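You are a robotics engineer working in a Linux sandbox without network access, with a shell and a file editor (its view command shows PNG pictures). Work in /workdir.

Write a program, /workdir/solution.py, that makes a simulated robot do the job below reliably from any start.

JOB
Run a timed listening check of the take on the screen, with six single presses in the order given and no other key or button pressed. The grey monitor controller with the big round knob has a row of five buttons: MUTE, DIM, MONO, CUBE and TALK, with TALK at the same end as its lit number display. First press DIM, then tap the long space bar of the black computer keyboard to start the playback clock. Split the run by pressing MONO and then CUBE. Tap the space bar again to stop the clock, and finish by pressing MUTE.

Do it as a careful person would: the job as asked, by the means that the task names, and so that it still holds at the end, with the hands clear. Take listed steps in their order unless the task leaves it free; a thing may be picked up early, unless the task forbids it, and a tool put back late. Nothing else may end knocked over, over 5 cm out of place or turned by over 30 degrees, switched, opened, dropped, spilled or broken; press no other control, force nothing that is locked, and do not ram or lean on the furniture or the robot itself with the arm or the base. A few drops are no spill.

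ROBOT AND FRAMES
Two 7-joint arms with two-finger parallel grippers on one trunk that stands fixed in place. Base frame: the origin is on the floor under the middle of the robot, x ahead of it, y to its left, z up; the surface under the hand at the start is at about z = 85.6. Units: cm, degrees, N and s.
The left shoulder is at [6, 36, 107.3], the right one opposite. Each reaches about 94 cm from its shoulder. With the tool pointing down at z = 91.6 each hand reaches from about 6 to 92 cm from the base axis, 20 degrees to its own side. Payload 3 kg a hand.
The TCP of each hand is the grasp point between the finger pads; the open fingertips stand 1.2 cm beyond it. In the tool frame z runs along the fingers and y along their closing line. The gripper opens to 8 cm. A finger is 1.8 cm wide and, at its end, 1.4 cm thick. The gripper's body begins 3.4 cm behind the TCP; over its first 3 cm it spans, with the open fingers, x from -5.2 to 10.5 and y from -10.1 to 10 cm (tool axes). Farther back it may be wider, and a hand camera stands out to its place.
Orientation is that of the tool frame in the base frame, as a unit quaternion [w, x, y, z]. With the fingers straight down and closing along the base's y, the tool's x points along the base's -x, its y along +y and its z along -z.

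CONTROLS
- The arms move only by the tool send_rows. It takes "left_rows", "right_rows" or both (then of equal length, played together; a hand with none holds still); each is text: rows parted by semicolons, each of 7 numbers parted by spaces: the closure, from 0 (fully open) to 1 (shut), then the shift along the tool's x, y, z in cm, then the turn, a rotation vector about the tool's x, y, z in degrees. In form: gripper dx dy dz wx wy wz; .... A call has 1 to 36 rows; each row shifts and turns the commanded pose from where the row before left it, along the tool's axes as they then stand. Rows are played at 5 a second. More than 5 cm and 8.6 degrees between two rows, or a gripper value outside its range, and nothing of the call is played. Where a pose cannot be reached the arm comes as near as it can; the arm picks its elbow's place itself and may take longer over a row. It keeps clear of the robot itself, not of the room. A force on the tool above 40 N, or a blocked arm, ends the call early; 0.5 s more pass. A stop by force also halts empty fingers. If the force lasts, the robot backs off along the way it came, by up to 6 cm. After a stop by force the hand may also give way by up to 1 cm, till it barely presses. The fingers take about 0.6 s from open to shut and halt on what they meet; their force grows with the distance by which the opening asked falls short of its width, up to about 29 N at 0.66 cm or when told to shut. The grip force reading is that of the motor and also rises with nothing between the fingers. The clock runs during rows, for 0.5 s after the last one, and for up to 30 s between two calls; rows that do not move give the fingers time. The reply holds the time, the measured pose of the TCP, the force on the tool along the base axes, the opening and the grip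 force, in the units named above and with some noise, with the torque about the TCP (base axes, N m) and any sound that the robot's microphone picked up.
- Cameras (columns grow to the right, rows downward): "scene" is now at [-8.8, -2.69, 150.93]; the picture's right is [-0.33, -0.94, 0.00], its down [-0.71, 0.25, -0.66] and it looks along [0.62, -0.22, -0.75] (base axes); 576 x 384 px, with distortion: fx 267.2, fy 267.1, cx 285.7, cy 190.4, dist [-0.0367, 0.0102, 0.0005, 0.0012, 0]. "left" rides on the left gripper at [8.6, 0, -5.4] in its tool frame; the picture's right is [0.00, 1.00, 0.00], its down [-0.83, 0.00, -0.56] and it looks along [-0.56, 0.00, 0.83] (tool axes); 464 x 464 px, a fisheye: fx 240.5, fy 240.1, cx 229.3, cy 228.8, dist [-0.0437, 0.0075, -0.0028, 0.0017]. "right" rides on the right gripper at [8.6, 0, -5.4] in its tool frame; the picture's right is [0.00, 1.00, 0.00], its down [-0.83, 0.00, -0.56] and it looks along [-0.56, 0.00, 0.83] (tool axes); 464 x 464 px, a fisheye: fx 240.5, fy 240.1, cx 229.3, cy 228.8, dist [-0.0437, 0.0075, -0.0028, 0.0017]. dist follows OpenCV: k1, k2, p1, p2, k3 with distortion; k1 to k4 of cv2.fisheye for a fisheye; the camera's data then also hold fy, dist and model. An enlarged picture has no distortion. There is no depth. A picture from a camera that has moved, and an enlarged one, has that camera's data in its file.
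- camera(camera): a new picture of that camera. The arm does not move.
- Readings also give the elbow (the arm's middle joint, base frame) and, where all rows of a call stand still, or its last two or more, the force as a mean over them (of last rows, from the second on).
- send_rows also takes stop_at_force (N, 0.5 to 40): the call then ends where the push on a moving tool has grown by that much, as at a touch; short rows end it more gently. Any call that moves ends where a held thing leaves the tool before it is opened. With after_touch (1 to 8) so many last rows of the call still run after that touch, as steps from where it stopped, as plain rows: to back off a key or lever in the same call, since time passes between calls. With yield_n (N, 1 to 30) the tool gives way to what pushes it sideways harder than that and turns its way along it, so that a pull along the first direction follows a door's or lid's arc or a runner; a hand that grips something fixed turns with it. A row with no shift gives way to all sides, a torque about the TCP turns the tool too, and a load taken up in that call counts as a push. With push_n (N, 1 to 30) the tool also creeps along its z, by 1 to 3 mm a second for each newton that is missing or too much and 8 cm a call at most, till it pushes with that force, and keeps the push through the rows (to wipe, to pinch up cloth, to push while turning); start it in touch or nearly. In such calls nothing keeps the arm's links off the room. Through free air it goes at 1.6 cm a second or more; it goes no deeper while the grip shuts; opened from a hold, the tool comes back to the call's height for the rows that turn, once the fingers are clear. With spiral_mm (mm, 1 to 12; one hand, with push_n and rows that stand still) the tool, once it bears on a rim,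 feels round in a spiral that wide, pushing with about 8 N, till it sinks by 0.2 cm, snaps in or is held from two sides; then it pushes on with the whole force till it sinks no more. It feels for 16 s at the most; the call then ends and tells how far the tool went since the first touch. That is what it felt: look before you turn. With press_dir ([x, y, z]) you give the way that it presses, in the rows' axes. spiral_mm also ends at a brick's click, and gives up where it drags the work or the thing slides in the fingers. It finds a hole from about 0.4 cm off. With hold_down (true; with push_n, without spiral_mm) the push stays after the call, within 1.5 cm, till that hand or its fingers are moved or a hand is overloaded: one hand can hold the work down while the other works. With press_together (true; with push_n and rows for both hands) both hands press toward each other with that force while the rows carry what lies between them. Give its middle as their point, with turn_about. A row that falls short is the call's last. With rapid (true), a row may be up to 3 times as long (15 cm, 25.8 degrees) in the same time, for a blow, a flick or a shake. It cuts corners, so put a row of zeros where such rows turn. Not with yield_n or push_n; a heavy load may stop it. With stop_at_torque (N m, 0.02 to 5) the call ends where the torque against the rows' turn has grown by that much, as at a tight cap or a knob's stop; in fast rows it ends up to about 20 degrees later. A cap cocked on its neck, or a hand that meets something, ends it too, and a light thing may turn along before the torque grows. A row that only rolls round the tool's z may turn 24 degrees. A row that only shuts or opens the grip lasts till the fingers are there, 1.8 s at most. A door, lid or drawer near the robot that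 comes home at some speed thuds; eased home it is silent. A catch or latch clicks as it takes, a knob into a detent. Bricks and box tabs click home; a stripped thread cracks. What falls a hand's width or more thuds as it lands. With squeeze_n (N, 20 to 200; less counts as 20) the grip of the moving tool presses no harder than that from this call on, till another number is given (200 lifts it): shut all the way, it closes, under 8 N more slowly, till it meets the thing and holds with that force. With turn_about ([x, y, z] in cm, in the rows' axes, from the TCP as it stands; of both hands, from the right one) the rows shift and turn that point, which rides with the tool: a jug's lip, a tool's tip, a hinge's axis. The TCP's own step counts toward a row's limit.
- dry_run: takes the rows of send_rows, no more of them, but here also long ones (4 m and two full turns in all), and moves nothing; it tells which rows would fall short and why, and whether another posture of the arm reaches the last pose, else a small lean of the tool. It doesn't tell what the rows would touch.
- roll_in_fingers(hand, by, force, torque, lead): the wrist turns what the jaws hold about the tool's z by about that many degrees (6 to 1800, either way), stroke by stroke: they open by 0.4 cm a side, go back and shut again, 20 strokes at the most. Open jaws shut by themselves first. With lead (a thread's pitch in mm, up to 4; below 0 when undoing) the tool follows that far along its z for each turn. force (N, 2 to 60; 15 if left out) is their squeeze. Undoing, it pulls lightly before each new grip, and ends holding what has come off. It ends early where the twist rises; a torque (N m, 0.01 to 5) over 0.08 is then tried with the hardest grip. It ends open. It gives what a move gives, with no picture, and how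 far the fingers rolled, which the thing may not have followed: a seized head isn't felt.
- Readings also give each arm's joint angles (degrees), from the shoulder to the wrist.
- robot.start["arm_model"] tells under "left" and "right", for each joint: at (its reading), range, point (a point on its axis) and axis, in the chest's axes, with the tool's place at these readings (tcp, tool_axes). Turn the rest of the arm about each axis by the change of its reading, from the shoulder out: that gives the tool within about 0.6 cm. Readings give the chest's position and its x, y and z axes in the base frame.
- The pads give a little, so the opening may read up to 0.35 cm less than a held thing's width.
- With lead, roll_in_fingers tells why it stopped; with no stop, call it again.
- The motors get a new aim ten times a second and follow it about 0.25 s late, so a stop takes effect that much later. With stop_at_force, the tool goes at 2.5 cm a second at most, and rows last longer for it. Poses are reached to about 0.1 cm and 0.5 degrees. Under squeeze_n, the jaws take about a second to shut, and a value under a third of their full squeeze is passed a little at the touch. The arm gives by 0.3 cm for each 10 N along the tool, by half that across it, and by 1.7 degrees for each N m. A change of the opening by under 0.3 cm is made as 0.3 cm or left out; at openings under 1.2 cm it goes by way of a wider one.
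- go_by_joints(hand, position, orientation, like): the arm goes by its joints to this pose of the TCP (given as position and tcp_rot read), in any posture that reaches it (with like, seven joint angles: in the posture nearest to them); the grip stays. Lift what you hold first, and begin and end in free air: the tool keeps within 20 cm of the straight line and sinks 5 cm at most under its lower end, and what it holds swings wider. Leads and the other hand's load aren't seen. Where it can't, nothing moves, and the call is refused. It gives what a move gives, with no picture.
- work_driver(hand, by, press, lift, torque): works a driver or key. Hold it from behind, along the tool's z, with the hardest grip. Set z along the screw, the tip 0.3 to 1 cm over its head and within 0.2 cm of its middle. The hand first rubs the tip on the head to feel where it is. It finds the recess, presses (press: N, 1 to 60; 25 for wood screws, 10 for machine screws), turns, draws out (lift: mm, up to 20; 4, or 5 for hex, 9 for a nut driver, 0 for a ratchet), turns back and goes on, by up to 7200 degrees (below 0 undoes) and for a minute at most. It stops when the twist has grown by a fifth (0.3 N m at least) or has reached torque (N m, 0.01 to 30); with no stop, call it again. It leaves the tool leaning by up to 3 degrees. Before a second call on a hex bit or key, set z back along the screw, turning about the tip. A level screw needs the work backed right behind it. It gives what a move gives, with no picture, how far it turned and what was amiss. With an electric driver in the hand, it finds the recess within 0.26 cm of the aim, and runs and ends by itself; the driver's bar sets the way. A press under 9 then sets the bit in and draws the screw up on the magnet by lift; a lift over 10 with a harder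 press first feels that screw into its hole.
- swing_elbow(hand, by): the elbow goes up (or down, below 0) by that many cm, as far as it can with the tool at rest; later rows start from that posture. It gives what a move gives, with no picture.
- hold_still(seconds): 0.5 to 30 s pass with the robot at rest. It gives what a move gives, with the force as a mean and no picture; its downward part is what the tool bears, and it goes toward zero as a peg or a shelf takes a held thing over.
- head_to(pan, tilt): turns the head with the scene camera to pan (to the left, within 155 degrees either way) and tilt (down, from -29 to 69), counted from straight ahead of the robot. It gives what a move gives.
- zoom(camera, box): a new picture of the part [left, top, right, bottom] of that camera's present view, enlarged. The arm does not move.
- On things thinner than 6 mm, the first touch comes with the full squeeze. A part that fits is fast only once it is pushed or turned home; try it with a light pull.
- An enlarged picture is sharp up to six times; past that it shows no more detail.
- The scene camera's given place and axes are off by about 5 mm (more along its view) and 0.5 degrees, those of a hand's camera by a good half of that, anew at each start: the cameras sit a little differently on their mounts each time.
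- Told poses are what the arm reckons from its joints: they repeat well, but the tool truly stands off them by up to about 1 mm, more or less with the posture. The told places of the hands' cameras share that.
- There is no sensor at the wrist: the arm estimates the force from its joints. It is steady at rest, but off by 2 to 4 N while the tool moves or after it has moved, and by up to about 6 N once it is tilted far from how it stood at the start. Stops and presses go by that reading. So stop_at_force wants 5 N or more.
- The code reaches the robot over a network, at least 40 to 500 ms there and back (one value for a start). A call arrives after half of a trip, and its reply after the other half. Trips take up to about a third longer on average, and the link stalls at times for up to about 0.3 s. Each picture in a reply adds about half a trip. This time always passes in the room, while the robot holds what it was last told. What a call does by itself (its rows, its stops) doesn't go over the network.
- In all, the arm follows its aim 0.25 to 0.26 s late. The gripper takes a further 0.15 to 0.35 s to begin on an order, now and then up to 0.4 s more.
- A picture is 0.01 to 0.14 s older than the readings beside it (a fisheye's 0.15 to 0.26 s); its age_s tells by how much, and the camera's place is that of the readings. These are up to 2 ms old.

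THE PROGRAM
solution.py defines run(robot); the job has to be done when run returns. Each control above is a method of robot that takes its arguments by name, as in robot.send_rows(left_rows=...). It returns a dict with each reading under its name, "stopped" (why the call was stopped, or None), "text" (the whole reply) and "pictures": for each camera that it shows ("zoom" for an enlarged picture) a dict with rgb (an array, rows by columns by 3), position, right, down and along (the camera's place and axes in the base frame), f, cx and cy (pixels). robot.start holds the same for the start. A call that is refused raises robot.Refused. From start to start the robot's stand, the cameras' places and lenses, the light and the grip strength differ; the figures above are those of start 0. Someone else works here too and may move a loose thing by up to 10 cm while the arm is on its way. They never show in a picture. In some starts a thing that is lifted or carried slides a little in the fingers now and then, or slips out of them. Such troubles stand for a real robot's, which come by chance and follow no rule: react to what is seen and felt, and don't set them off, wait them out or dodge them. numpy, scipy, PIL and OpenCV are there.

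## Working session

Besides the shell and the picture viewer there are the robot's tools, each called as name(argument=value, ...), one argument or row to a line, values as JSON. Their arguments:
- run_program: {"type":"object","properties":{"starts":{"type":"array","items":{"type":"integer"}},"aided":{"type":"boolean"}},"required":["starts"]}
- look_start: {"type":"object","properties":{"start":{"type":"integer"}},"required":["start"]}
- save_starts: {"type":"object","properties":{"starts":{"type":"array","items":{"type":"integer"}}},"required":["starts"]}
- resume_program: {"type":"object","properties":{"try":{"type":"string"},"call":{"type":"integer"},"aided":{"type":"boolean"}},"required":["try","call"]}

Start 0 reads:
time_s: 0.0
left_position: [51.24, 19.39, 117.12]
left_tcp_rot: [0.0, 0.0, 1.0, 0.0]
left_wrist_force: [0.0, 0.0, 0.0]
left_moment: [0.0, 0.0, 0.0]
left_grip_width: 8.0
left_finger_force: 0.1
left_joint angles: [12.0, -14.4, 7.3, 119.6, 1.9, 74.8, 18.6]
left_elbow: [5.81, 35.01, 139.88]
right_position: [49.85, -17.76, 114.54]
right_tcp_rot: [0.0, 0.001, 1.0, 0.001]
right_wrist_force: [0.0, 0.0, 0.0]
right_moment: [0.0, 0.0, 0.0]
right_grip_width: 8.0
right_finger_force: 0.0
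right_joint angles: [13.5, -15.3, 8.2, 124.2, 2.4, 71.0, 20.7]
right_elbow: [5.2, -35.01, 139.9]
chest position: [-0.0, -0.01, 107.3]
chest axes: [[1.0, -0.0002, 0.0], [0.0002, 1.0, 0.0], [0.0, 0.0, 1.0]]
head pan, tilt: [-19.5, 48.6]
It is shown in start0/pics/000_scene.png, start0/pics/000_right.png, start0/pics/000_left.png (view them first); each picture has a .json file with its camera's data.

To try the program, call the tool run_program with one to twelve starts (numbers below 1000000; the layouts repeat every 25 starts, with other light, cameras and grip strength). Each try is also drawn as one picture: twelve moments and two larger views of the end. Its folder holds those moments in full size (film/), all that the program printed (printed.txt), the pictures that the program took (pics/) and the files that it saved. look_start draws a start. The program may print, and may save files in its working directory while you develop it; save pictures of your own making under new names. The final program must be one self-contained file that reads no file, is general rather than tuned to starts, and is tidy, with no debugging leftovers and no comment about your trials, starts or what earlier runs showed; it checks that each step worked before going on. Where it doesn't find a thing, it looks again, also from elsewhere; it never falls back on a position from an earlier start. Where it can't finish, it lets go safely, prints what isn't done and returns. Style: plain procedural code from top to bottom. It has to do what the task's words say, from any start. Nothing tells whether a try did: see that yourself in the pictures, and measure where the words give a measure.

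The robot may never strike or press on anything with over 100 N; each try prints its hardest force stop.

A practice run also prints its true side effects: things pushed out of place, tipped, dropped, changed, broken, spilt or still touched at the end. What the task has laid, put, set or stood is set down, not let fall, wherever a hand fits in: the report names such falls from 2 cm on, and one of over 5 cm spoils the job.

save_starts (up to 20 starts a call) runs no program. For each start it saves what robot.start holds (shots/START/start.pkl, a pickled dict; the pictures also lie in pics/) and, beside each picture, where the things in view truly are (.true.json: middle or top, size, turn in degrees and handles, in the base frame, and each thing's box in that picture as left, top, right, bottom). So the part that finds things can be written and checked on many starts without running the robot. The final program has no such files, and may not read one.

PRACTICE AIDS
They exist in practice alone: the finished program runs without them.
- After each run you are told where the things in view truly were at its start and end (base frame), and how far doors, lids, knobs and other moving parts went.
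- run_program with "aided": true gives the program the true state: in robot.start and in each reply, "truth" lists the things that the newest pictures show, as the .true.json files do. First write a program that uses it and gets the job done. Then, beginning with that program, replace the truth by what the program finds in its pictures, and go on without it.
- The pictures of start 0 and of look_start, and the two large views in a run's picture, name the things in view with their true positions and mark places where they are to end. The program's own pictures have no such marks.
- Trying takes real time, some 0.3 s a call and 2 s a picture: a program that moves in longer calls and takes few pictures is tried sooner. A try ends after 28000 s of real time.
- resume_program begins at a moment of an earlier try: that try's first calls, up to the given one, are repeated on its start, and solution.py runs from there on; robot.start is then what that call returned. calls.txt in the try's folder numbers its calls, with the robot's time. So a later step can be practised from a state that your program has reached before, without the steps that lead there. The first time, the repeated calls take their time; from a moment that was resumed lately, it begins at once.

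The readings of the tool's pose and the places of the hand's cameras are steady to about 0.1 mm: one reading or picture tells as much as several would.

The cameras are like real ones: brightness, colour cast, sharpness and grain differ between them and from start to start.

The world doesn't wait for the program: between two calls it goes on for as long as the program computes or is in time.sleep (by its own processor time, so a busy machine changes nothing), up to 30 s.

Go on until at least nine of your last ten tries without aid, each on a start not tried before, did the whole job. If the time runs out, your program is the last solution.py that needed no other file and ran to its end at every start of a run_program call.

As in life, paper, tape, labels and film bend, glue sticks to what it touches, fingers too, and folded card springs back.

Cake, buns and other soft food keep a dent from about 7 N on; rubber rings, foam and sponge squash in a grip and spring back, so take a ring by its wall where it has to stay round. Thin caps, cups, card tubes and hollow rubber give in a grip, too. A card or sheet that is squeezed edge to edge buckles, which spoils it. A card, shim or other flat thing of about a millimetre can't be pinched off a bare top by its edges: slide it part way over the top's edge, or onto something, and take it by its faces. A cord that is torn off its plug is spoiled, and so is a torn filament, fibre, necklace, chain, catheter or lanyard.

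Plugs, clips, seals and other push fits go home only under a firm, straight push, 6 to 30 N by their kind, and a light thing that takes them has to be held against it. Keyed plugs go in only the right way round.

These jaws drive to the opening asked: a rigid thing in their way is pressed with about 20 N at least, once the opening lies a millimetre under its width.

```bash
cd /workdir; ls -laR . | head -50; cat start0/pics/*.json
```

```text
.:
total 16
drwxr-xr-x  4 agent agent 4096 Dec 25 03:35 .
drwxr-xr-x 22 root  root  4096 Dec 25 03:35 ..
drwxr-xr-x  2 agent agent 4096 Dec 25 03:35 pics
drwxr-xr-x  3 agent agent 4096 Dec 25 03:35 start0

./pics:
total 8
drwxr-xr-x 2 agent agent 4096 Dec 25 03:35 .
drwxr-xr-x 4 agent agent 4096 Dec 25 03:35 ..

./start0:
total 12
drwxr-xr-x 3 agent agent 4096 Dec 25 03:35 .
drwxr-xr-x 4 agent agent 4096 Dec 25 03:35 ..
drwxr-xr-x 2 agent agent 4096 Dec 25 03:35 pics

./start0/pics:
total 1064
drwxr-xr-x 2 agent agent   4096 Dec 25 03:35 .
drwxr-xr-x 3 agent agent   4096 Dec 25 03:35 ..
-rw-r--r-- 1 agent agent    269 Jan  1  1970 000_left.json
-rw-r--r-- 1 agent agent 346880 Jan  1  1970 000_left.png
-rw-r--r-- 1 agent agent    272 Jan  1  1970 000_right.json
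-rw-r--r-- 1 agent agent 340375 Jan  1  1970 000_right.png
-rw-r--r-- 1 agent agent    272 Jan  1  1970 000_scene.json
-rw-r--r-- 1 agent agent 374894 Jan  1  1970 000_scene.png
{"position": [42.61, 19.48, 122.61], "right": [0.002, 1.0, -0.001], "down": [0.8262, -0.0012, 0.5633], "along": [0.5633, -0.002, -0.8262], "f": 240.5, "cx": 229.3, "cy": 228.8, "fy": 240.1, "dist": [-0.0437, 0.0075, -0.0028, 0.0017], "model": "fisheye", "age_s": 0.229}{"position": [41.28, -17.81, 119.96], "right": [0.0029, 1.0, 0.0004], "down": [0.8262, -0.0027, 0.5633], "along": [0.5633, -0.0013, -0.8262], "f": 240.5, "cx": 229.3, "cy": 228.8, "fy": 240.1, "dist": [-0.0437, 0.0075, -0.0028, 0.0017], "model": "fisheye", "age_s": 0.243}{"position": [-8.8, -2.69, 150.93], "right": [-0.3344, -0.9424, 0.0], "down": [-0.7073, 0.251, -0.6609], "along": [0.6228, -0.221, -0.7505], "f": 267.2, "cx": 285.7, "cy": 190.4, "fy": 267.1, "dist": [-0.0367, 0.0102, 0.0005, 0.0012, 0], "model": "radial", "age_s": 0.033}
```

View /workdir/start0/pics/000_scene.png

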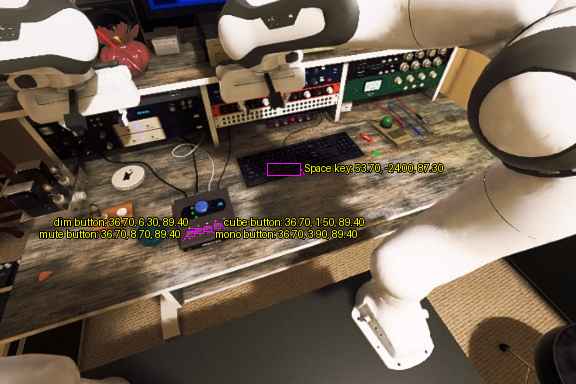

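View /workdir/start0/pics/000_right.png

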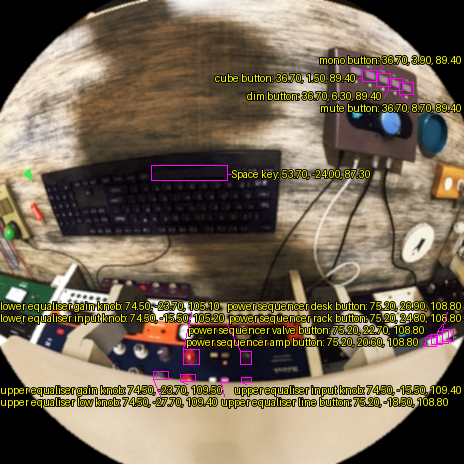

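View /workdir/start0/pics/000_left.png

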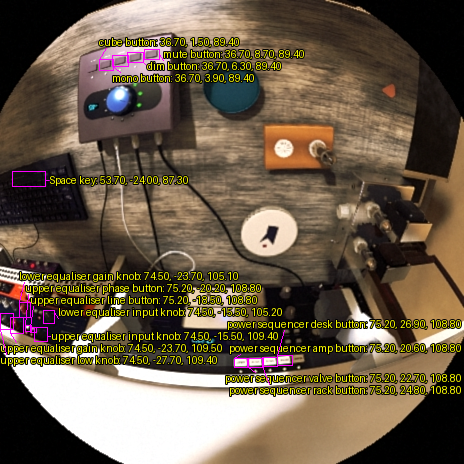

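save_starts(
  starts=[0,1,2,3,4,5,6,7,8,9,10,11,12,13,14,15,16,17,18,19],
)

```text
shots/0: start.pkl, pics/000_scene.true.json, pics/000_right.true.json, pics/000_left.true.json
shots/1: start.pkl, pics/000_scene.true.json, pics/000_right.true.json, pics/000_left.true.json
shots/2: start.pkl, pics/000_scene.true.json, pics/000_right.true.json, pics/000_left.true.json
shots/3: start.pkl, pics/000_scene.true.json, pics/000_right.true.json, pics/000_left.true.json
shots/4: start.pkl, pics/000_scene.true.json, pics/000_right.true.json, pics/000_left.true.json
shots/5: start.pkl, pics/000_scene.true.json, pics/000_right.true.json, pics/000_left.true.json
shots/6: start.pkl, pics/000_scene.true.json, pics/000_right.true.json, pics/000_left.true.json
shots/7: start.pkl, pics/000_scene.true.json, pics/000_right.true.json, pics/000_left.true.json
shots/8: start.pkl, pics/000_scene.true.json, pics/000_right.true.json, pics/000_left.true.json
shots/9: start.pkl, pics/000_scene.true.json, pics/000_right.true.json, pics/000_left.true.json
shots/10: start.pkl, pics/000_scene.true.json, pics/000_right.true.json, pics/000_left.true.json
shots/11: start.pkl, pics/000_scene.true.json, pics/000_right.true.json, pics/000_left.true.json
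shots/12: start.pkl, pics/000_scene.true.json, pics/000_right.true.json, pics/000_left.true.json
shots/13: start.pkl, pics/000_scene.true.json, pics/000_right.true.json, pics/000_left.true.json
shots/14: start.pkl, pics/000_scene.true.json, pics/000_right.true.json, pics/000_left.true.json
shots/15: start.pkl, pics/000_scene.true.json, pics/000_right.true.json, pics/000_left.true.json
shots/16: start.pkl, pics/000_scene.true.json, pics/000_right.true.json, pics/000_left.true.json
shots/17: start.pkl, pics/000_scene.true.json, pics/000_right.true.json, pics/000_left.true.json
shots/18: start.pkl, pics/000_scene.true.json, pics/000_right.true.json, pics/000_left.true.json
shots/19: start.pkl, pics/000_scene.true.json, pics/000_right.true.json, pics/000_left.true.json
```

save_starts(
  starts=[20,21,22,23,24],
)

```text
shots/20: start.pkl, pics/000_scene.true.json, pics/000_right.true.json, pics/000_left.true.json
shots/21: start.pkl, pics/000_scene.true.json, pics/000_right.true.json, pics/000_left.true.json
shots/22: start.pkl, pics/000_scene.true.json, pics/000_right.true.json, pics/000_left.true.json
shots/23: start.pkl, pics/000_scene.true.json, pics/000_right.true.json, pics/000_left.true.json
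shots/24: start.pkl, pics/000_scene.true.json, pics/000_right.true.json, pics/000_left.true.json
```

```bash
cd /workdir; ls shots/0 shots/0/pics; cat shots/0/pics/000_scene.true.json; echo; cat shots/0/pics/000_left.true.json; echo; python -c "
import pickle
d=pickle.load(open('shots/0/start.pkl','rb'))
for k,v in d.items():
    if k=='pictures':
        for c,p in v.items(): print(c,{a:(b.shape if a=='rgb' else b) for a,b in p.items()})
    else: print(k,v)
"; nproc; python -V; pip list 2>/dev/null
```

```text
shots/0:
pics
start.pkl

shots/0/pics:
000_left.json
000_left.png
000_left.true.json
000_right.json
000_right.png
000_right.true.json
000_scene.json
000_scene.png
000_scene.true.json
{"time_s": 0.0, "things": [{"name": "dim button", "centre": [36.7, 6.3, 89.4], "handles": [[36.6, 6.3, 89.6]], "moves": "slides", "axis": [0.18, 0.0, -0.98], "now": -0.0, "shut_open": [0.0, 0.2], "box": [195, 228, 203, 233]}, {"name": "Space key", "centre": [53.7, -24.0, 87.3], "handles": [[53.7, -24.0, 87.6]], "moves": "slides", "axis": [0.0, 0.0, -1.0], "now": -0.0, "shut_open": [0.0, 0.3], "box": [267, 163, 300, 175]}, {"name": "mono button", "centre": [36.7, 3.9, 89.4], "handles": [[36.6, 3.9, 89.6]], "moves": "slides", "axis": [0.18, 0.0, -0.98], "now": -0.0, "shut_open": [0.0, 0.2], "box": [204, 226, 211, 231]}, {"name": "cube button", "centre": [36.7, 1.5, 89.4], "handles": [[36.6, 1.5, 89.6]], "moves": "slides", "axis": [0.18, 0.0, -0.98], "now": -0.0, "shut_open": [0.0, 0.2], "box": [214, 223, 220, 228]}, {"name": "mute button", "centre": [36.7, 8.7, 89.4], "handles": [[36.6, 8.7, 89.6]], "moves": "slides", "axis": [0.18, 0.0, -0.98], "now": -0.0, "shut_open": [0.0, 0.2], "box": [187, 231, 194, 236]}, {"name": "upper equaliser input knob", "centre": [74.5, -15.5, 109.4], "handles":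 [[74.2, -15.5, 109.4]], "moves": "turns", "axis": [1.0, 0.0, 0.0], "pivot": [75.4, -15.5, 109.4], "now": 0.0, "shut_open": [-135.0, 135.0]}, {"name": "power sequencer amp button", "centre": [75.2, 20.6, 108.8], "handles": [[75.0, 20.6, 108.8]], "moves": "slides", "axis": [1.0, 0.0, 0.0], "now": -0.0, "shut_open": [0.0, 0.2]}, {"name": "power sequencer valve button", "centre": [75.2, 22.7, 108.8], "handles": [[75.0, 22.7, 108.8]], "moves": "slides", "axis": [1.0, 0.0, 0.0], "now": -0.0, "shut_open": [0.0, 0.2]}, {"name": "upper equaliser gain knob", "centre": [74.5, -23.7, 109.5], "handles": [[74.2, -23.7, 109.4]], "moves": "turns", "axis": [1.0, 0.0, 0.0], "pivot": [75.4, -23.7, 109.4], "now": -68.0, "shut_open": [-135.0, 135.0]}, {"name": "power sequencer rack button", "centre": [75.2, 24.8, 108.8], "handles": [[75.0, 24.8, 108.8]], "moves": "slides", "axis": [1.0, 0.0, 0.0], "now": -0.0, "shut_open": [0.0, 0.2]}, {"name": "upper equaliser line button", "centre": [75.2, -18.5, 108.8], "handles": [[74.9, -18.5, 108.8]], "moves": "slides", "axis": [1.0, 0.0, 0.0], "now": -0.0, "shut_open": [0.0, 0.2]}, {"name": "upper equaliser phase button", "centre": [75.2, -20.2, 108.8], "handles": [[74.9, -20.2, 108.8]], "moves": "slides", "axis": [1.0, 0.0, 0.0], "now": -0.0, "shut_open": [0.0, 0.2]}, {"name": "power sequencer desk button", "centre": [75.2, 26.9, 108.8], "handles": [[75.0, 26.9, 108.8]], "moves": "slides", "axis": [1.0, 0.0, 0.0], "now": -0.0, "shut_open": [0.0, 0.2]}, {"name": "lower equaliser input knob", "centre": [74.5, -15.5, 105.2], "handles": [[74.2, -15.5, 105.2]], "moves": "turns", "axis": [1.0, 0.0, 0.0], "pivot": [75.4, -15.5, 105.2], "now": -68.0, "shut_open": [-135.0, 135.0]}, {"name": "lower equaliser gain knob", "centre": [74.5, -23.7, 105.1], "handles":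 [[74.2, -23.7, 105.2]], "moves": "turns", "axis": [1.0, 0.0, 0.0], "pivot": [75.4, -23.7, 105.2], "now": 0.0, "shut_open": [-135.0, 135.0]}, {"name": "upper equaliser low knob", "centre": [74.5, -27.7, 109.4], "handles": [[74.2, -27.7, 109.4]], "moves": "turns", "axis": [1.0, 0.0, 0.0], "pivot": [75.4, -27.7, 109.4], "now": 0.0, "shut_open": [-135.0, 135.0]}]}
{"time_s": 0.0, "things": [{"name": "dim button", "centre": [36.7, 6.3, 89.4], "handles": [[36.6, 6.3, 89.6]], "moves": "slides", "axis": [0.18, 0.0, -0.98], "now": -0.0, "shut_open": [0.0, 0.2], "box": [127, 52, 143, 62]}, {"name": "Space key", "centre": [53.7, -24.0, 87.3], "handles": [[53.7, -24.0, 87.6]], "moves": "slides", "axis": [0.0, 0.0, -1.0], "now": -0.0, "shut_open": [0.0, 0.3], "box": [12, 171, 45, 186]}, {"name": "mono button", "centre": [36.7, 3.9, 89.4], "handles": [[36.6, 3.9, 89.6]], "moves": "slides", "axis": [0.18, 0.0, -0.98], "now": -0.0, "shut_open": [0.0, 0.2], "box": [112, 55, 128, 66]}, {"name": "cube button", "centre": [36.7, 1.5, 89.4], "handles": [[36.6, 1.5, 89.6]], "moves": "slides", "axis": [0.18, 0.0, -0.98], "now": -0.0, "shut_open": [0.0, 0.2], "box": [99, 59, 113, 70]}, {"name": "mute button", "centre": [36.7, 8.7, 89.4], "handles": [[36.6, 8.7, 89.6]], "moves": "slides", "axis": [0.18, 0.0, -0.98], "now": -0.0, "shut_open": [0.0, 0.2], "box": [144, 49, 159, 59]}, {"name": "upper equaliser input knob", "centre": [74.5, -15.5, 109.4], "handles": [[74.2, -15.5, 109.4]], "moves": "turns", "axis": [1.0, 0.0, 0.0], "pivot": [75.4, -15.5, 109.4], "now": 0.0, "shut_open": [-135.0, 135.0], "box": [34, 327, 47, 341]}, {"name": "power sequencer amp button", "centre": [75.2, 20.6, 108.8], "handles": [[75.0, 20.6, 108.8]], "moves": "slides", "axis": [1.0, 0.0, 0.0], "now": -0.0, "shut_open":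 [0.0, 0.2], "box": [234, 358, 247, 367]}, {"name": "power sequencer valve button", "centre": [75.2, 22.7, 108.8], "handles": [[75.0, 22.7, 108.8]], "moves": "slides", "axis": [1.0, 0.0, 0.0], "now": -0.0, "shut_open": [0.0, 0.2], "box": [248, 358, 263, 367]}, {"name": "upper equaliser gain knob", "centre": [74.5, -23.7, 109.5], "handles": [[74.2, -23.7, 109.4]], "moves": "turns", "axis": [1.0, 0.0, 0.0], "pivot": [75.4, -23.7, 109.4], "now": -68.0, "shut_open": [-135.0, 135.0], "box": [10, 317, 23, 333]}, {"name": "power sequencer rack button", "centre": [75.2, 24.8, 108.8], "handles": [[75.0, 24.8, 108.8]], "moves": "slides", "axis": [1.0, 0.0, 0.0], "now": -0.0, "shut_open": [0.0, 0.2], "box": [262, 357, 277, 366]}, {"name": "upper equaliser line button", "centre": [75.2, -18.5, 108.8], "handles": [[74.9, -18.5, 108.8]], "moves": "slides", "axis": [1.0, 0.0, 0.0], "now": -0.0, "shut_open": [0.0, 0.2], "box": [30, 327, 36, 332]}, {"name": "upper equaliser phase button", "centre": [75.2, -20.2, 108.8], "handles": [[74.9, -20.2, 108.8]], "moves": "slides", "axis": [1.0, 0.0, 0.0], "now": -0.0, "shut_open": [0.0, 0.2], "box": [25, 325, 31, 331]}, {"name": "power sequencer desk button", "centre": [75.2, 26.9, 108.8], "handles": [[75.0, 26.9, 108.8]], "moves": "slides", "axis": [1.0, 0.0, 0.0], "now": -0.0, "shut_open": [0.0, 0.2], "box": [277, 355, 292, 365]}, {"name": "lower equaliser input knob", "centre": [74.5, -15.5, 105.2], "handles": [[74.2, -15.5, 105.2]], "moves": "turns", "axis": [1.0, 0.0, 0.0], "pivot": [75.4, -15.5, 105.2], "now": -68.0, "shut_open": [-135.0, 135.0], "box": [43, 310, 54, 323]}, {"name": "lower equaliser gain knob", "centre": [74.5, -23.7, 105.1], "handles": [[74.2, -23.7, 105.2]], "moves": "turns", "axis": [1.0, 0.0, 0.0], "pivot": [75.4, -23.7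, 105.2], "now": 0.0, "shut_open": [-135.0, 135.0], "box": [19, 302, 30, 317]}, {"name": "upper equaliser low knob", "centre": [74.5, -27.7, 109.4], "handles": [[74.2, -27.7, 109.4]], "moves": "turns", "axis": [1.0, 0.0, 0.0], "pivot": [75.4, -27.7, 109.4], "now": 0.0, "shut_open": [-135.0, 135.0], "box": [0, 313, 13, 329]}]}
stopped None
text time_s: 0.0
left_position: [51.24, 19.39, 117.12]
left_tcp_rot: [0.0, 0.0, 1.0, 0.0]
left_wrist_force: [0.0, 0.0, 0.0]
left_moment: [0.0, 0.0, 0.0]
left_grip_width: 8.0
left_finger_force: 0.1
left_joint angles: [12.0, -14.4, 7.3, 119.6, 1.9, 74.8, 18.6]
left_elbow: [5.81, 35.01, 139.88]
right_position: [49.85, -17.76, 114.54]
right_tcp_rot: [0.0, 0.001, 1.0, 0.001]
right_wrist_force: [0.0, 0.0, 0.0]
right_moment: [0.0, 0.0, 0.0]
right_grip_width: 8.0
right_finger_force: 0.0
right_joint angles: [13.5, -15.3, 8.2, 124.2, 2.4, 71.0, 20.7]
right_elbow: [5.2, -35.01, 139.9]
chest position: [-0.0, -0.01, 107.3]
chest axes: [[1.0, -0.0002, 0.0], [0.0002, 1.0, 0.0], [0.0, 0.0, 1.0]]
head pan, tilt: [-19.5, 48.6]
time_s 0.0
left_position [51.24, 19.39, 117.12]
left_tcp_rot [0.0, 0.0, 1.0, 0.0]
left_wrist_force [0.0, 0.0, 0.0]
left_moment [0.0, 0.0, 0.0]
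left_grip_width 8.0
left_finger_force 0.1
left_joint angles [12.0, -14.4, 7.3, 119.6, 1.9, 74.8, 18.6]
left_elbow [5.81, 35.01, 139.88]
right_position [49.85, -17.76, 114.54]
right_tcp_rot [0.0, 0.001, 1.0, 0.001]
right_wrist_force [0.0, 0.0, 0.0]
right_moment [0.0, 0.0, 0.0]
right_grip_width 8.0
right_finger_force 0.0
right_joint angles [13.5, -15.3, 8.2, 124.2, 2.4, 71.0, 20.7]
right_elbow [5.2, -35.01, 139.9]
chest position [-0.0, -0.01, 107.3]
chest axes [[1.0, -0.0002, 0.0], [0.0002, 1.0, 0.0], [0.0, 0.0, 1.0]]
head pan, tilt [-19.5, 48.6]
scene {'position': array([ -8.8 ,  -2.69, 150.93]), 'right': array([-0.3344, -0.9424,  0.    ]), 'down': array([-0.7073,  0.251 , -0.6609]), 'along': array([ 0.6228, -0.221 , -0.7505]), 'f': 267.2, 'cx': 285.7, 'cy': 190.4, 'fy': 267.1, 'dist': array([-0.0367,  0.0102,  0.0005,  0.0012,  0.    ]), 'model': 'radial', 'age_s': 0.033, 'rgb': (384, 576, 3)}
right {'position': array([ 41.28, -17.81, 119.96]), 'right': array([2.9e-03, 1.0e+00, 4.0e-04]), 'down': array([ 0.8262, -0.0027,  0.5633]), 'along': array([ 0.5633, -0.0013, -0.8262]), 'f': 240.5, 'cx': 229.3, 'cy': 228.8, 'fy': 240.1, 'dist': array([-0.0437,  0.0075, -0.0028,  0.0017]), 'model': 'fisheye', 'age_s': 0.243, 'rgb': (464, 464, 3)}
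left {'position': array([ 42.61,  19.48, 122.61]), 'right': array([ 0.002,  1.   , -0.001]), 'down': array([ 0.8262, -0.0012,  0.5633]), 'along': array([ 0.5633, -0.002 , -0.8262]), 'f': 240.5, 'cx': 229.3, 'cy': 228.8, 'fy': 240.1, 'dist': array([-0.0437,  0.0075, -0.0028,  0.0017]), 'model': 'fisheye', 'age_s': 0.229, 'rgb': (464, 464, 3)}
arm_model {'left': {'at': [11.99, -14.45, 7.32, 119.56, 1.89, 74.79, 18.57], 'range': [[-164.0, 164.0], [-99.0, 99.0], [-164.0, 164.0], [6.0, 174.0], [-164.0, 164.0], [-33.0, 179.0], [-209.0, 119.0]], 'point': [[6.0, 36.0, 0.0], [6.0, 36.0, 0.0], [-1.71, 37.64, 30.6], [5.82, 34.96, 32.64], [42.91, 22.21, 30.52], [42.91, 22.21, 30.52], [51.25, 19.4, 19.82]], 'axis': [[0.0, 0.0, -1.0], [0.2077, 0.9782, 0.0], [0.2441, -0.0518, -0.9684], [0.3267, 0.9446, 0.0318], [-0.9146, 0.3075, 0.2624], [0.3186, 0.9479, -0.0001], [0.0002, 0.0001, 1.0]], 'slides': [False, False, False, False, False, False, False], 'tcp': [51.24, 19.4, 9.82], 'tool_axes': [[-1.0, 0.0002, 0.0002], [0.0002, 1.0, -0.0001], [-0.0002, -0.0001, -1.0]]}, 'right': {'at': [13.54, -15.34, 8.18, 124.15, 2.36, 71.02, 20.74], 'range': [[-164.0, 164.0], [-99.0, 99.0], [-164.0, 164.0], [6.0, 174.0], [-164.0, 164.0], [-33.0, 179.0], [-209.0, 119.0]], 'point': [[6.0, -36.0, 0.0], [6.0, -36.0, 0.0], [-2.13, -37.96, 30.47], [5.26, -34.97, 32.63], [41.62, -20.89, 27.96], [41.62, -20.89, 27.96], [49.85, -17.77, 17.26]], 'axis': [[0.0, 0.0, 1.0], [-0.2342, 0.9722, 0.0], [-0.2571, -0.0619, 0.9644], [-0.3651, 0.9302, -0.0376], [0.8848, 0.3342, -0.3248], [-0.3529, 0.9357, 0.0013], [0.0, 0.0013, -1.0]], 'slides': [False, False, False, False, False, False, False], 'tcp': [49.85, -17.75, 7.26], 'tool_axes': [[-1.0, 0.0012, 0.0], [0.0012, 1.0, 0.0013], [0.0, 0.0013, -1.0]]}}
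2
Python 3.13.15
```

```bash
cd /workdir; cat > ov.py <<'E'
import pickle,json,numpy as np
from PIL import Image,ImageDraw
for s in range(25):
    d=pickle.load(open(f'shots/{s}/start.pkl','rb'))
    T={}
    for c in ['scene','left','right']:
        for t in json.load(open(f'shots/{s}/pics/000_{c}.true.json'))['things']:
            T[t['name']]=t
    g=lambda n:T[n]['handles'][0] if n in T else None
    print(s,'mute',g('mute button'),'cube',g('cube button'),T.get('cube button',{}).get('axis'),'space',g('Space key'),'L',d['left_position'],'R',d['right_position'],d['head pan, tilt'], g('power sequencer amp button'))
for c,n in [('scene',9),('left',9),('right',9)]:
  for k in range(3):
    ims=[Image.open(f'shots/{s}/pics/000_{c}.png') for s in range(k*9,min(25,k*9+9))]
    w,h=ims[0].size
    M=Image.new('RGB',(w*3,h*3))
    for i,im in enumerate(ims):
        ImageDraw.Draw(im).text((5,5),str(k*9+i),fill='yellow')
        M.paste(im,(i%3*w,i//3*h))
    M.save(f'pics/m_{c}_{k}.png')
E
python ov.py; python -c "import cv2,scipy,numpy;print(cv2.__version__,scipy.__version__,numpy.__version__)"
```

```text
0 mute [36.6, 8.7, 89.6] cube [36.6, 1.5, 89.6] [0.18, 0.0, -0.98] space [53.7, -24.0, 87.6] L [51.24, 19.39, 117.12] R [49.85, -17.76, 114.54] [-19.5, 48.6] [75.0, 20.6, 108.8]
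1 mute [41.6, 13.7, 89.6] cube [41.6, 6.5, 89.6] [0.18, 0.0, -0.98] space [58.7, -19.0, 87.6] L [47.48, 23.46, 111.93] R [58.61, -14.52, 115.77] [-23.4, 43.9] None
2 mute [36.6, 13.7, 89.6] cube [36.6, 6.5, 89.6] [0.18, 0.0, -0.98] space [53.7, -19.0, 87.6] L [59.4, 28.42, 111.65] R [51.85, -16.05, 112.55] [12.7, 51.3] [74.9, 25.6, 108.8]
3 mute [36.6, 8.7, 89.6] cube [36.6, 1.5, 89.6] [0.18, 0.0, -0.98] space [53.7, -24.0, 87.6] L [62.63, 25.75, 109.24] R [46.62, -23.03, 107.75] [-2.7, 40.7] [75.0, 20.6, 108.8]
4 mute [41.6, 13.7, 89.6] cube [41.6, 6.5, 89.6] [0.18, 0.0, -0.98] space [58.7, -19.0, 87.6] L [56.61, 30.97, 110.08] R [54.57, -16.99, 114.61] [11.3, 41.2] [80.0, 25.6, 108.8]
5 mute [36.6, 13.7, 89.6] cube [36.6, 6.5, 89.6] [0.18, 0.0, -0.98] space [53.7, -19.0, 87.6] L [49.94, 22.72, 109.48] R [65.62, -23.49, 110.43] [2.1, 60.5] None
6 mute [36.6, 8.7, 89.6] cube [36.6, 1.5, 89.6] [0.18, 0.0, -0.98] space [53.7, -24.0, 87.6] L [60.92, 28.61, 115.24] R [57.2, -24.07, 116.1] [4.7, 54.9] [74.9, 20.6, 108.8]
7 mute [41.6, 13.7, 89.6] cube [41.6, 6.5, 89.6] [0.18, 0.0, -0.98] space [58.7, -19.0, 87.6] L [57.85, 31.48, 109.59] R [52.25, -15.68, 116.97] [-5.4, 34.8] [80.0, 25.6, 108.8]
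8 mute [36.6, 13.7, 89.6] cube [36.6, 6.5, 89.6] [0.18, 0.0, -0.98] space [53.7, -19.0, 87.6] L [55.17, 27.77, 116.4] R [66.52, -17.49, 112.72] [-6.0, 48.6] None
9 mute [36.6, 8.7, 89.6] cube [36.6, 1.5, 89.6] [0.18, 0.0, -0.98] space [53.7, -24.0, 87.6] L [53.34, 18.01, 118.12] R [56.98, -23.3, 113.91] [-11.4, 56.2] None
10 mute [41.6, 13.7, 89.6] cube [41.6, 6.5, 89.6] [0.18, 0.0, -0.98] space [58.7, -19.0, 87.6] L [46.21, 31.28, 117.9] R [63.05, -21.21, 109.9] [2.0, 48.2] None
11 mute [36.6, 13.7, 89.6] cube [36.6, 6.5, 89.6] [0.18, 0.0, -0.98] space [53.7, -19.0, 87.6] L [56.78, 35.05, 116.1] R [56.45, -20.52, 108.09] [-16.4, 42.7] None
12 mute [36.6, 8.7, 89.6] cube [36.6, 1.5, 89.6] [0.18, 0.0, -0.98] space [53.7, -24.0, 87.6] L [49.16, 17.05, 110.11] R [56.22, -20.93, 111.23] [-21.6, 38.8] None
13 mute [41.6, 13.7, 89.6] cube [41.6, 6.5, 89.6] [0.18, 0.0, -0.98] space [58.7, -19.0, 87.6] L [55.83, 29.22, 108.14] R [63.42, -19.01, 109.96] [-7.1, 55.9] None
14 mute [36.6, 13.7, 89.6] cube [36.6, 6.5, 89.6] [0.18, 0.0, -0.98] space [53.7, -19.0, 87.6] L [51.41, 28.09, 113.98] R [57.3, -22.97, 115.3] [-5.2, 52.0] None
15 mute [41.6, 13.7, 89.6] cube [41.6, 6.5, 89.6] [0.18, 0.0, -0.98] space [58.7, -19.0, 87.6] L [47.7, 26.44, 111.05] R [53.07, -20.96, 113.09] [-7.7, 56.0] None
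16 mute [36.6, 13.7, 89.6] cube [36.6, 6.5, 89.6] [0.18, 0.0, -0.98] space [53.7, -19.0, 87.6] L [52.06, 34.26, 113.19] R [58.29, -17.51, 113.63] [-3.0, 47.8] None
17 mute [41.6, 13.7, 89.6] cube [41.6, 6.5, 89.6] [0.18, 0.0, -0.98] space [58.7, -19.0, 87.6] L [44.0, 28.75, 116.52] R [64.16, -18.32, 109.89] [3.3, 57.3] None
18 mute [36.6, 13.7, 89.6] cube [36.6, 6.5, 89.6] [0.18, 0.0, -0.98] space [53.7, -19.0, 87.6] L [49.85, 31.67, 114.31] R [61.28, -24.05, 115.58] [1.4, 60.2] None
19 mute [36.6, 13.7, 89.6] cube [36.6, 6.5, 89.6] [0.18, 0.0, -0.98] space [53.7, -19.0, 87.6] L [59.92, 28.32, 115.14] R [60.73, -14.9, 111.53] [-4.7, 44.1] None
20 mute [36.6, 13.7, 89.6] cube [36.6, 6.5, 89.6] [0.18, 0.0, -0.98] space [53.7, -19.0, 87.6] L [51.96, 28.42, 117.52] R [58.32, -11.94, 114.11] [-2.6, 47.6] None
21 mute [36.6, 13.7, 89.6] cube [36.6, 6.5, 89.6] [0.18, 0.0, -0.98] space [53.7, -19.0, 87.6] L [54.45, 25.88, 111.12] R [52.21, -17.83, 118.45] [9.0, 36.4] [75.0, 25.6, 108.8]
22 mute [36.6, 13.7, 89.6] cube [36.6, 6.5, 89.6] [0.18, 0.0, -0.98] space [53.7, -19.0, 87.6] L [59.31, 34.46, 114.46] R [63.53, -13.09, 109.88] [-1.3, 51.3] None
23 mute [36.6, 13.7, 89.6] cube [36.6, 6.5, 89.6] [0.18, 0.0, -0.98] space [53.7, -19.0, 87.6] L [47.44, 20.98, 111.87] R [56.65, -19.13, 112.22] [-17.4, 54.5] None
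24 mute [36.6, 13.7, 89.6] cube [36.6, 6.5, 89.6] [0.18, 0.0, -0.98] space [53.7, -19.0, 87.6] L [45.58, 26.15, 114.2] R [53.46, -14.05, 109.42] [0.1, 60.4] None
4.12.0 1.16.1 2.3.5
```

View /workdir/pics/m_scene_0.png

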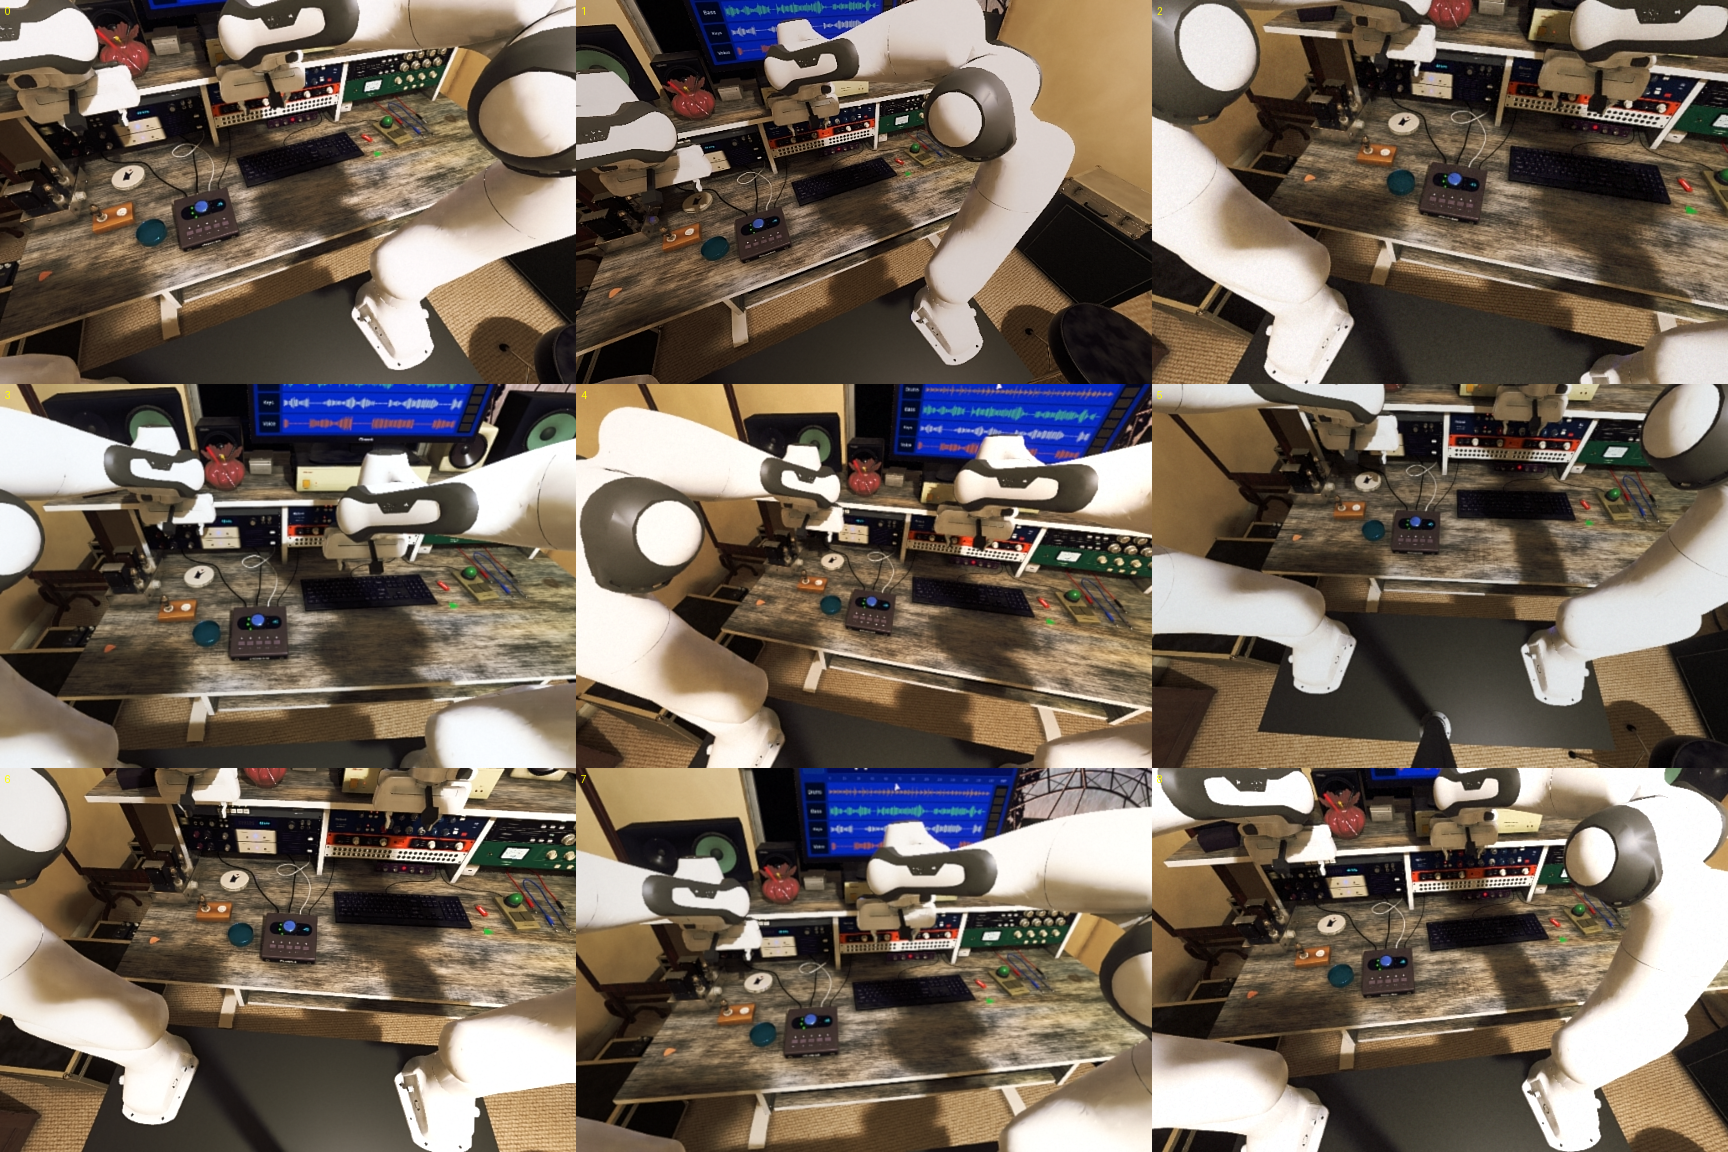

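View /workdir/pics/m_right_0.png

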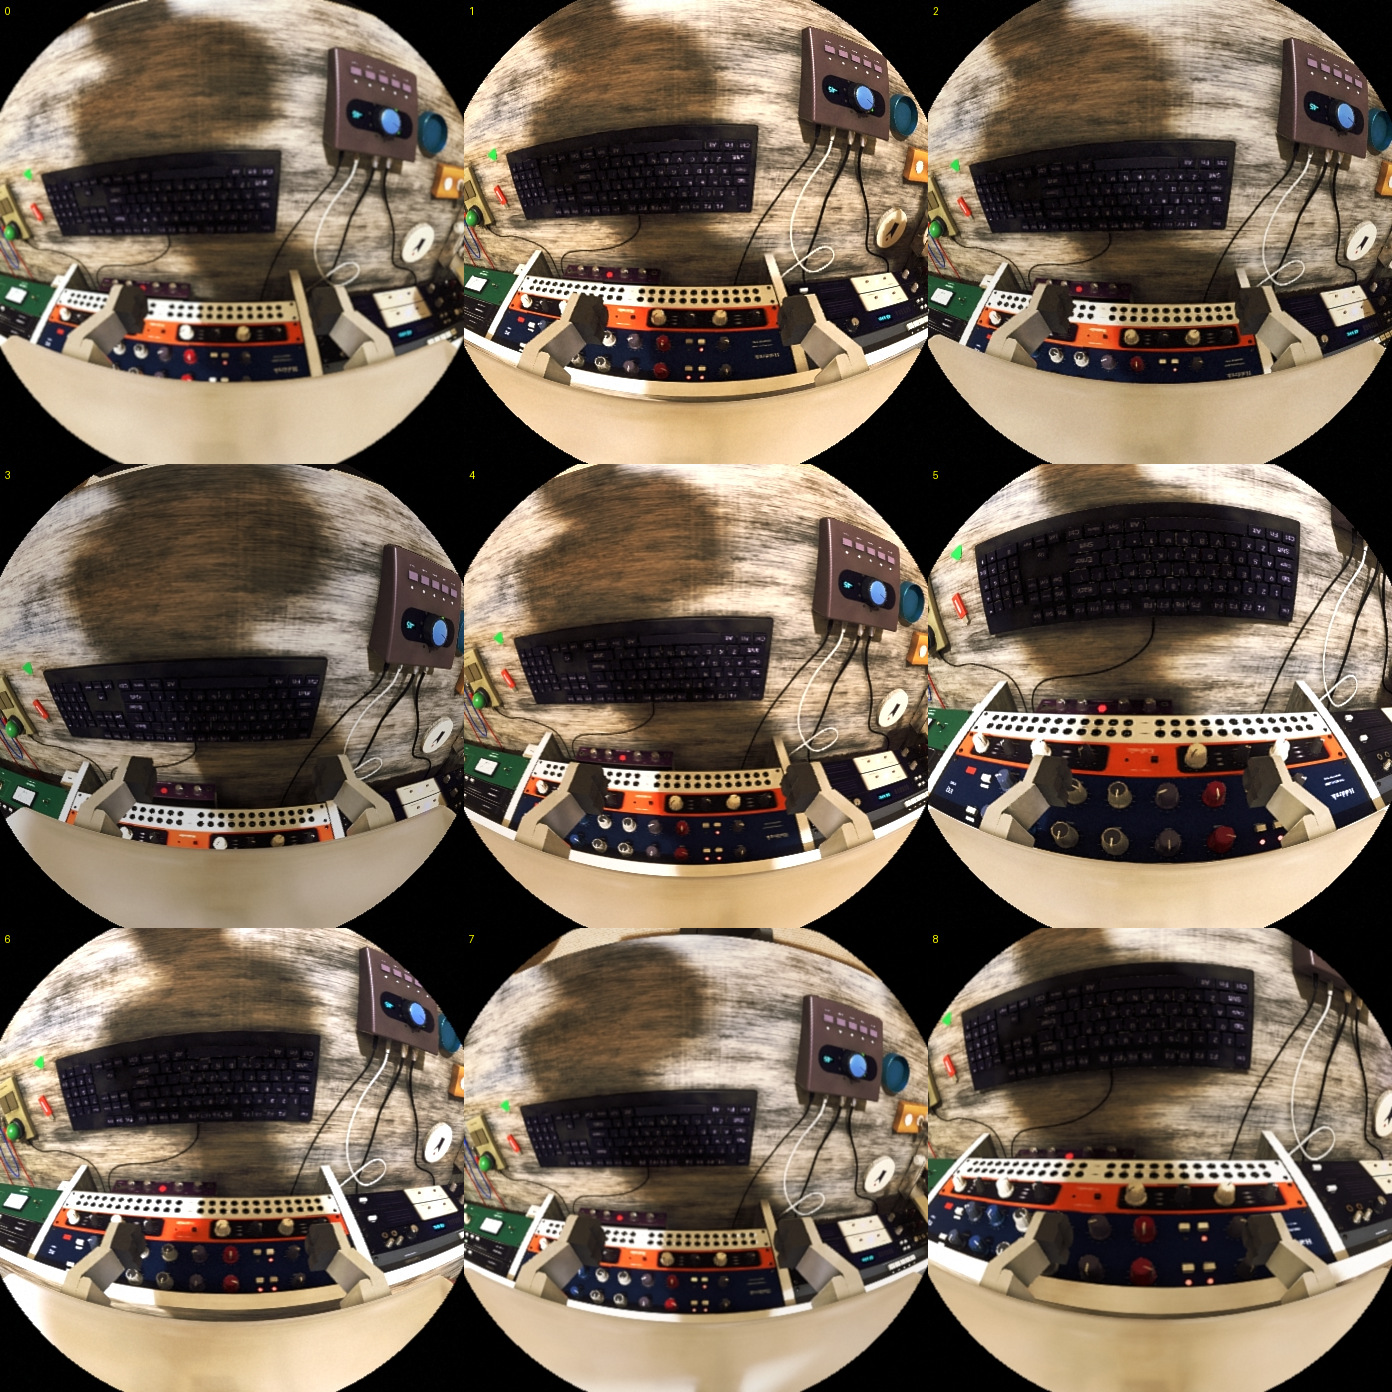

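View /workdir/pics/m_left_0.png

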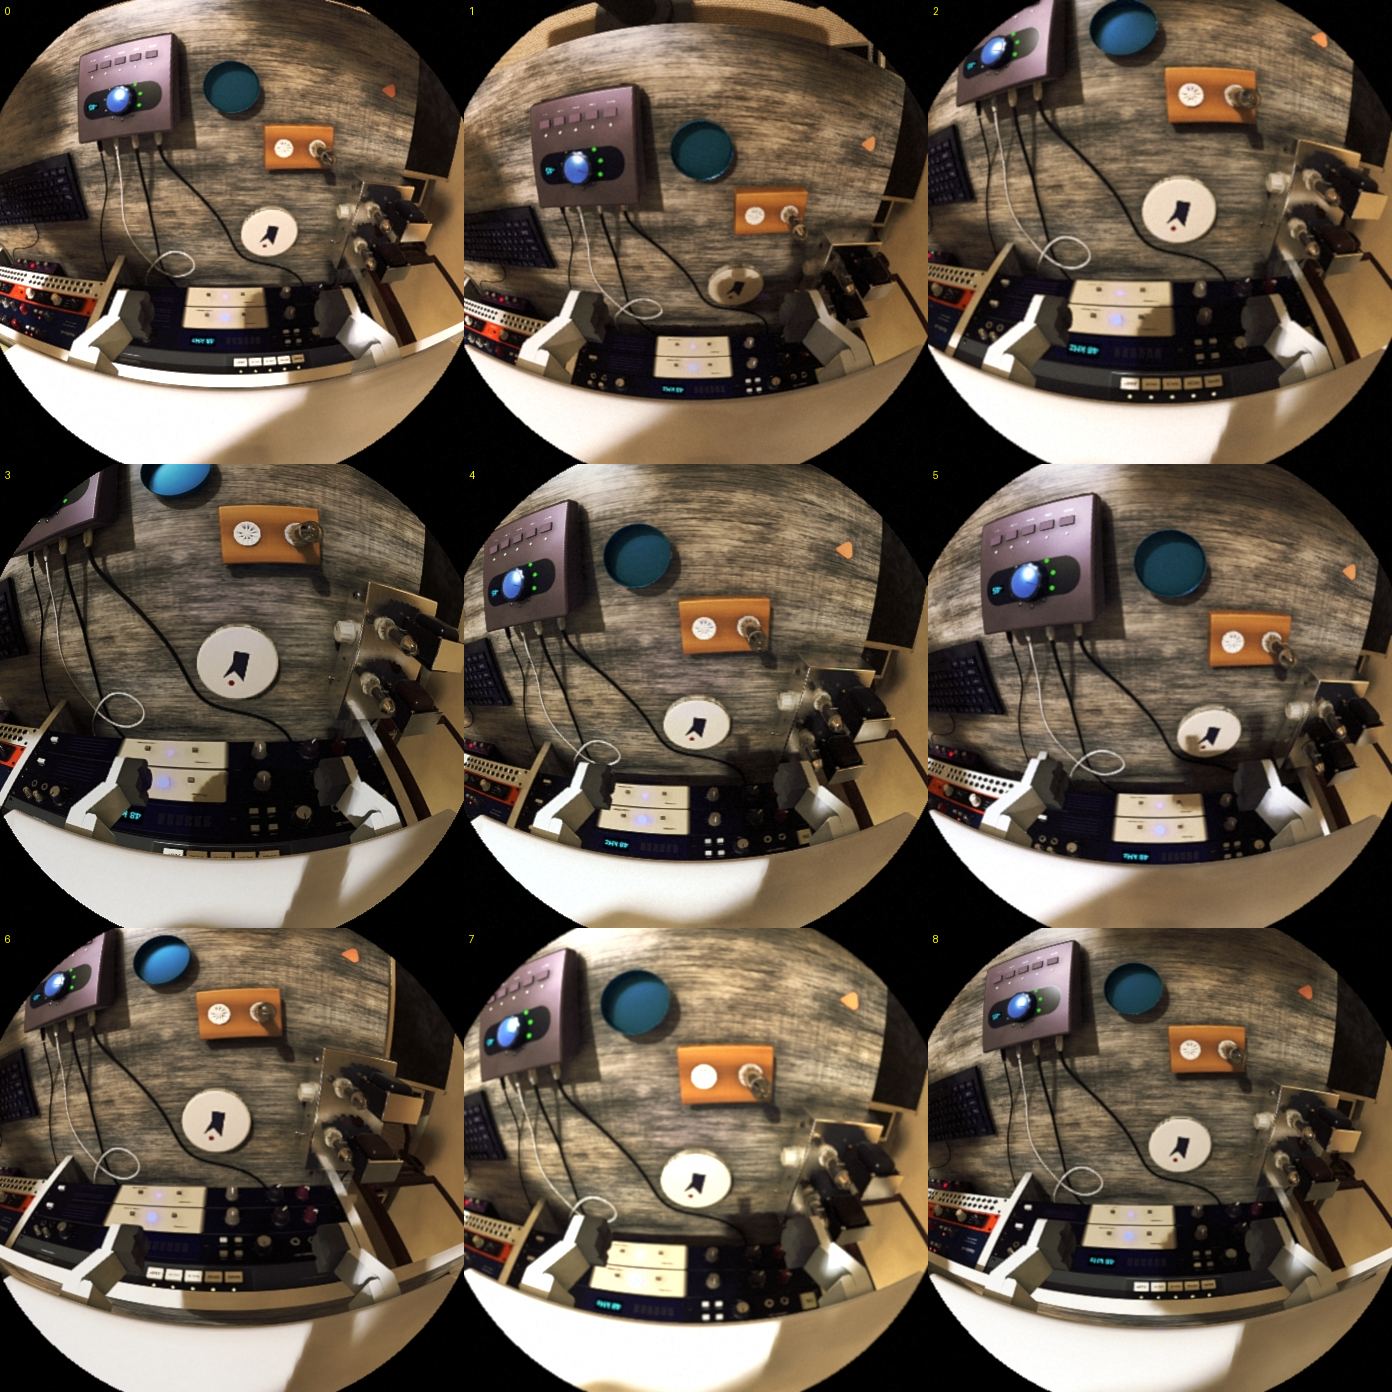

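```bash
cd /workdir; cat > lib.py <<'E'
import numpy as np, cv2, pickle
from scipy.spatial.transform import Rotation as Rot

def pose(r, hand):
    q = r[hand + '_tcp_rot']
    return np.array(r[hand + '_position'], float), Rot.from_quat([q[1], q[2], q[3], q[0]]).as_matrix()

def down(yaw, tilt=0):
    return Rot.from_euler('z', yaw, degrees=True).as_matrix() @ Rot.from_euler('y', tilt, degrees=True).as_matrix() @ np.diag([-1., 1, -1])

def rows_to(p, R, p2, R2, grip, step=4.0, turn=8.0):
    rv = Rot.from_matrix(R.T @ R2).as_rotvec()
    n = max(1, int(np.ceil(np.linalg.norm(p2 - p) / step)), int(np.ceil(np.degrees(np.linalg.norm(rv)) / turn)))
    out = []
    for i in range(n):
        Ri = R @ Rot.from_rotvec(rv * i / n).as_matrix()
        out.append([grip, *(Ri.T @ (p2 - p) / n), *np.degrees(rv / n)])
    return out

def txt(rows):
    return '; '.join(' '.join('%.4f' % v for v in r) for r in rows)

def move(robot, r, hand, p2, R2, grip, **kw):
    p, R = pose(r, hand)
    return robot.send_rows(**{hand + '_rows': txt(rows_to(p, R, np.array(p2, float), R2, grip))}, **kw)
E
cat > body.py <<'E'
def run(robot):
    r = robot.start
    r = robot.head_to(pan=-10, tilt=10)
    print(r['text'], list(r['pictures']))
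    z = robot.camera(camera='scene')
    print(z['text'], list(z['pictures']))
    r = move(robot, r, 'right', [45, -24, 105], down(0), 1)
    print(r['text'], list(r['pictures']))
    r = move(robot, r, 'right', [54, -24, 97], down(0), 1)
    z = robot.zoom(camera='right', box=[100, 100, 364, 364])
    print(z['text'], {k: (v if k != 'rgb' else v.shape) for k, v in z['pictures']['zoom'].items()})
    r = move(robot, r, 'left', [42, 5, 105], down(0), 1)
    z = robot.zoom(camera='left', box=[130, 100, 330, 300])
    r = move(robot, r, 'left', [36.6, 5, 99], down(-90), 1)
    print(r['text'])
    z = robot.zoom(camera='left', box=[130, 150, 330, 350])
    z = robot.camera(camera='scene')
    z = robot.zoom(camera='scene', box=[180, 60, 420, 220])
    r = robot.head_to(pan=0, tilt=50)
    z = robot.camera(camera='scene')
E
cat lib.py body.py > solution.py
```

```text
(no output)
```

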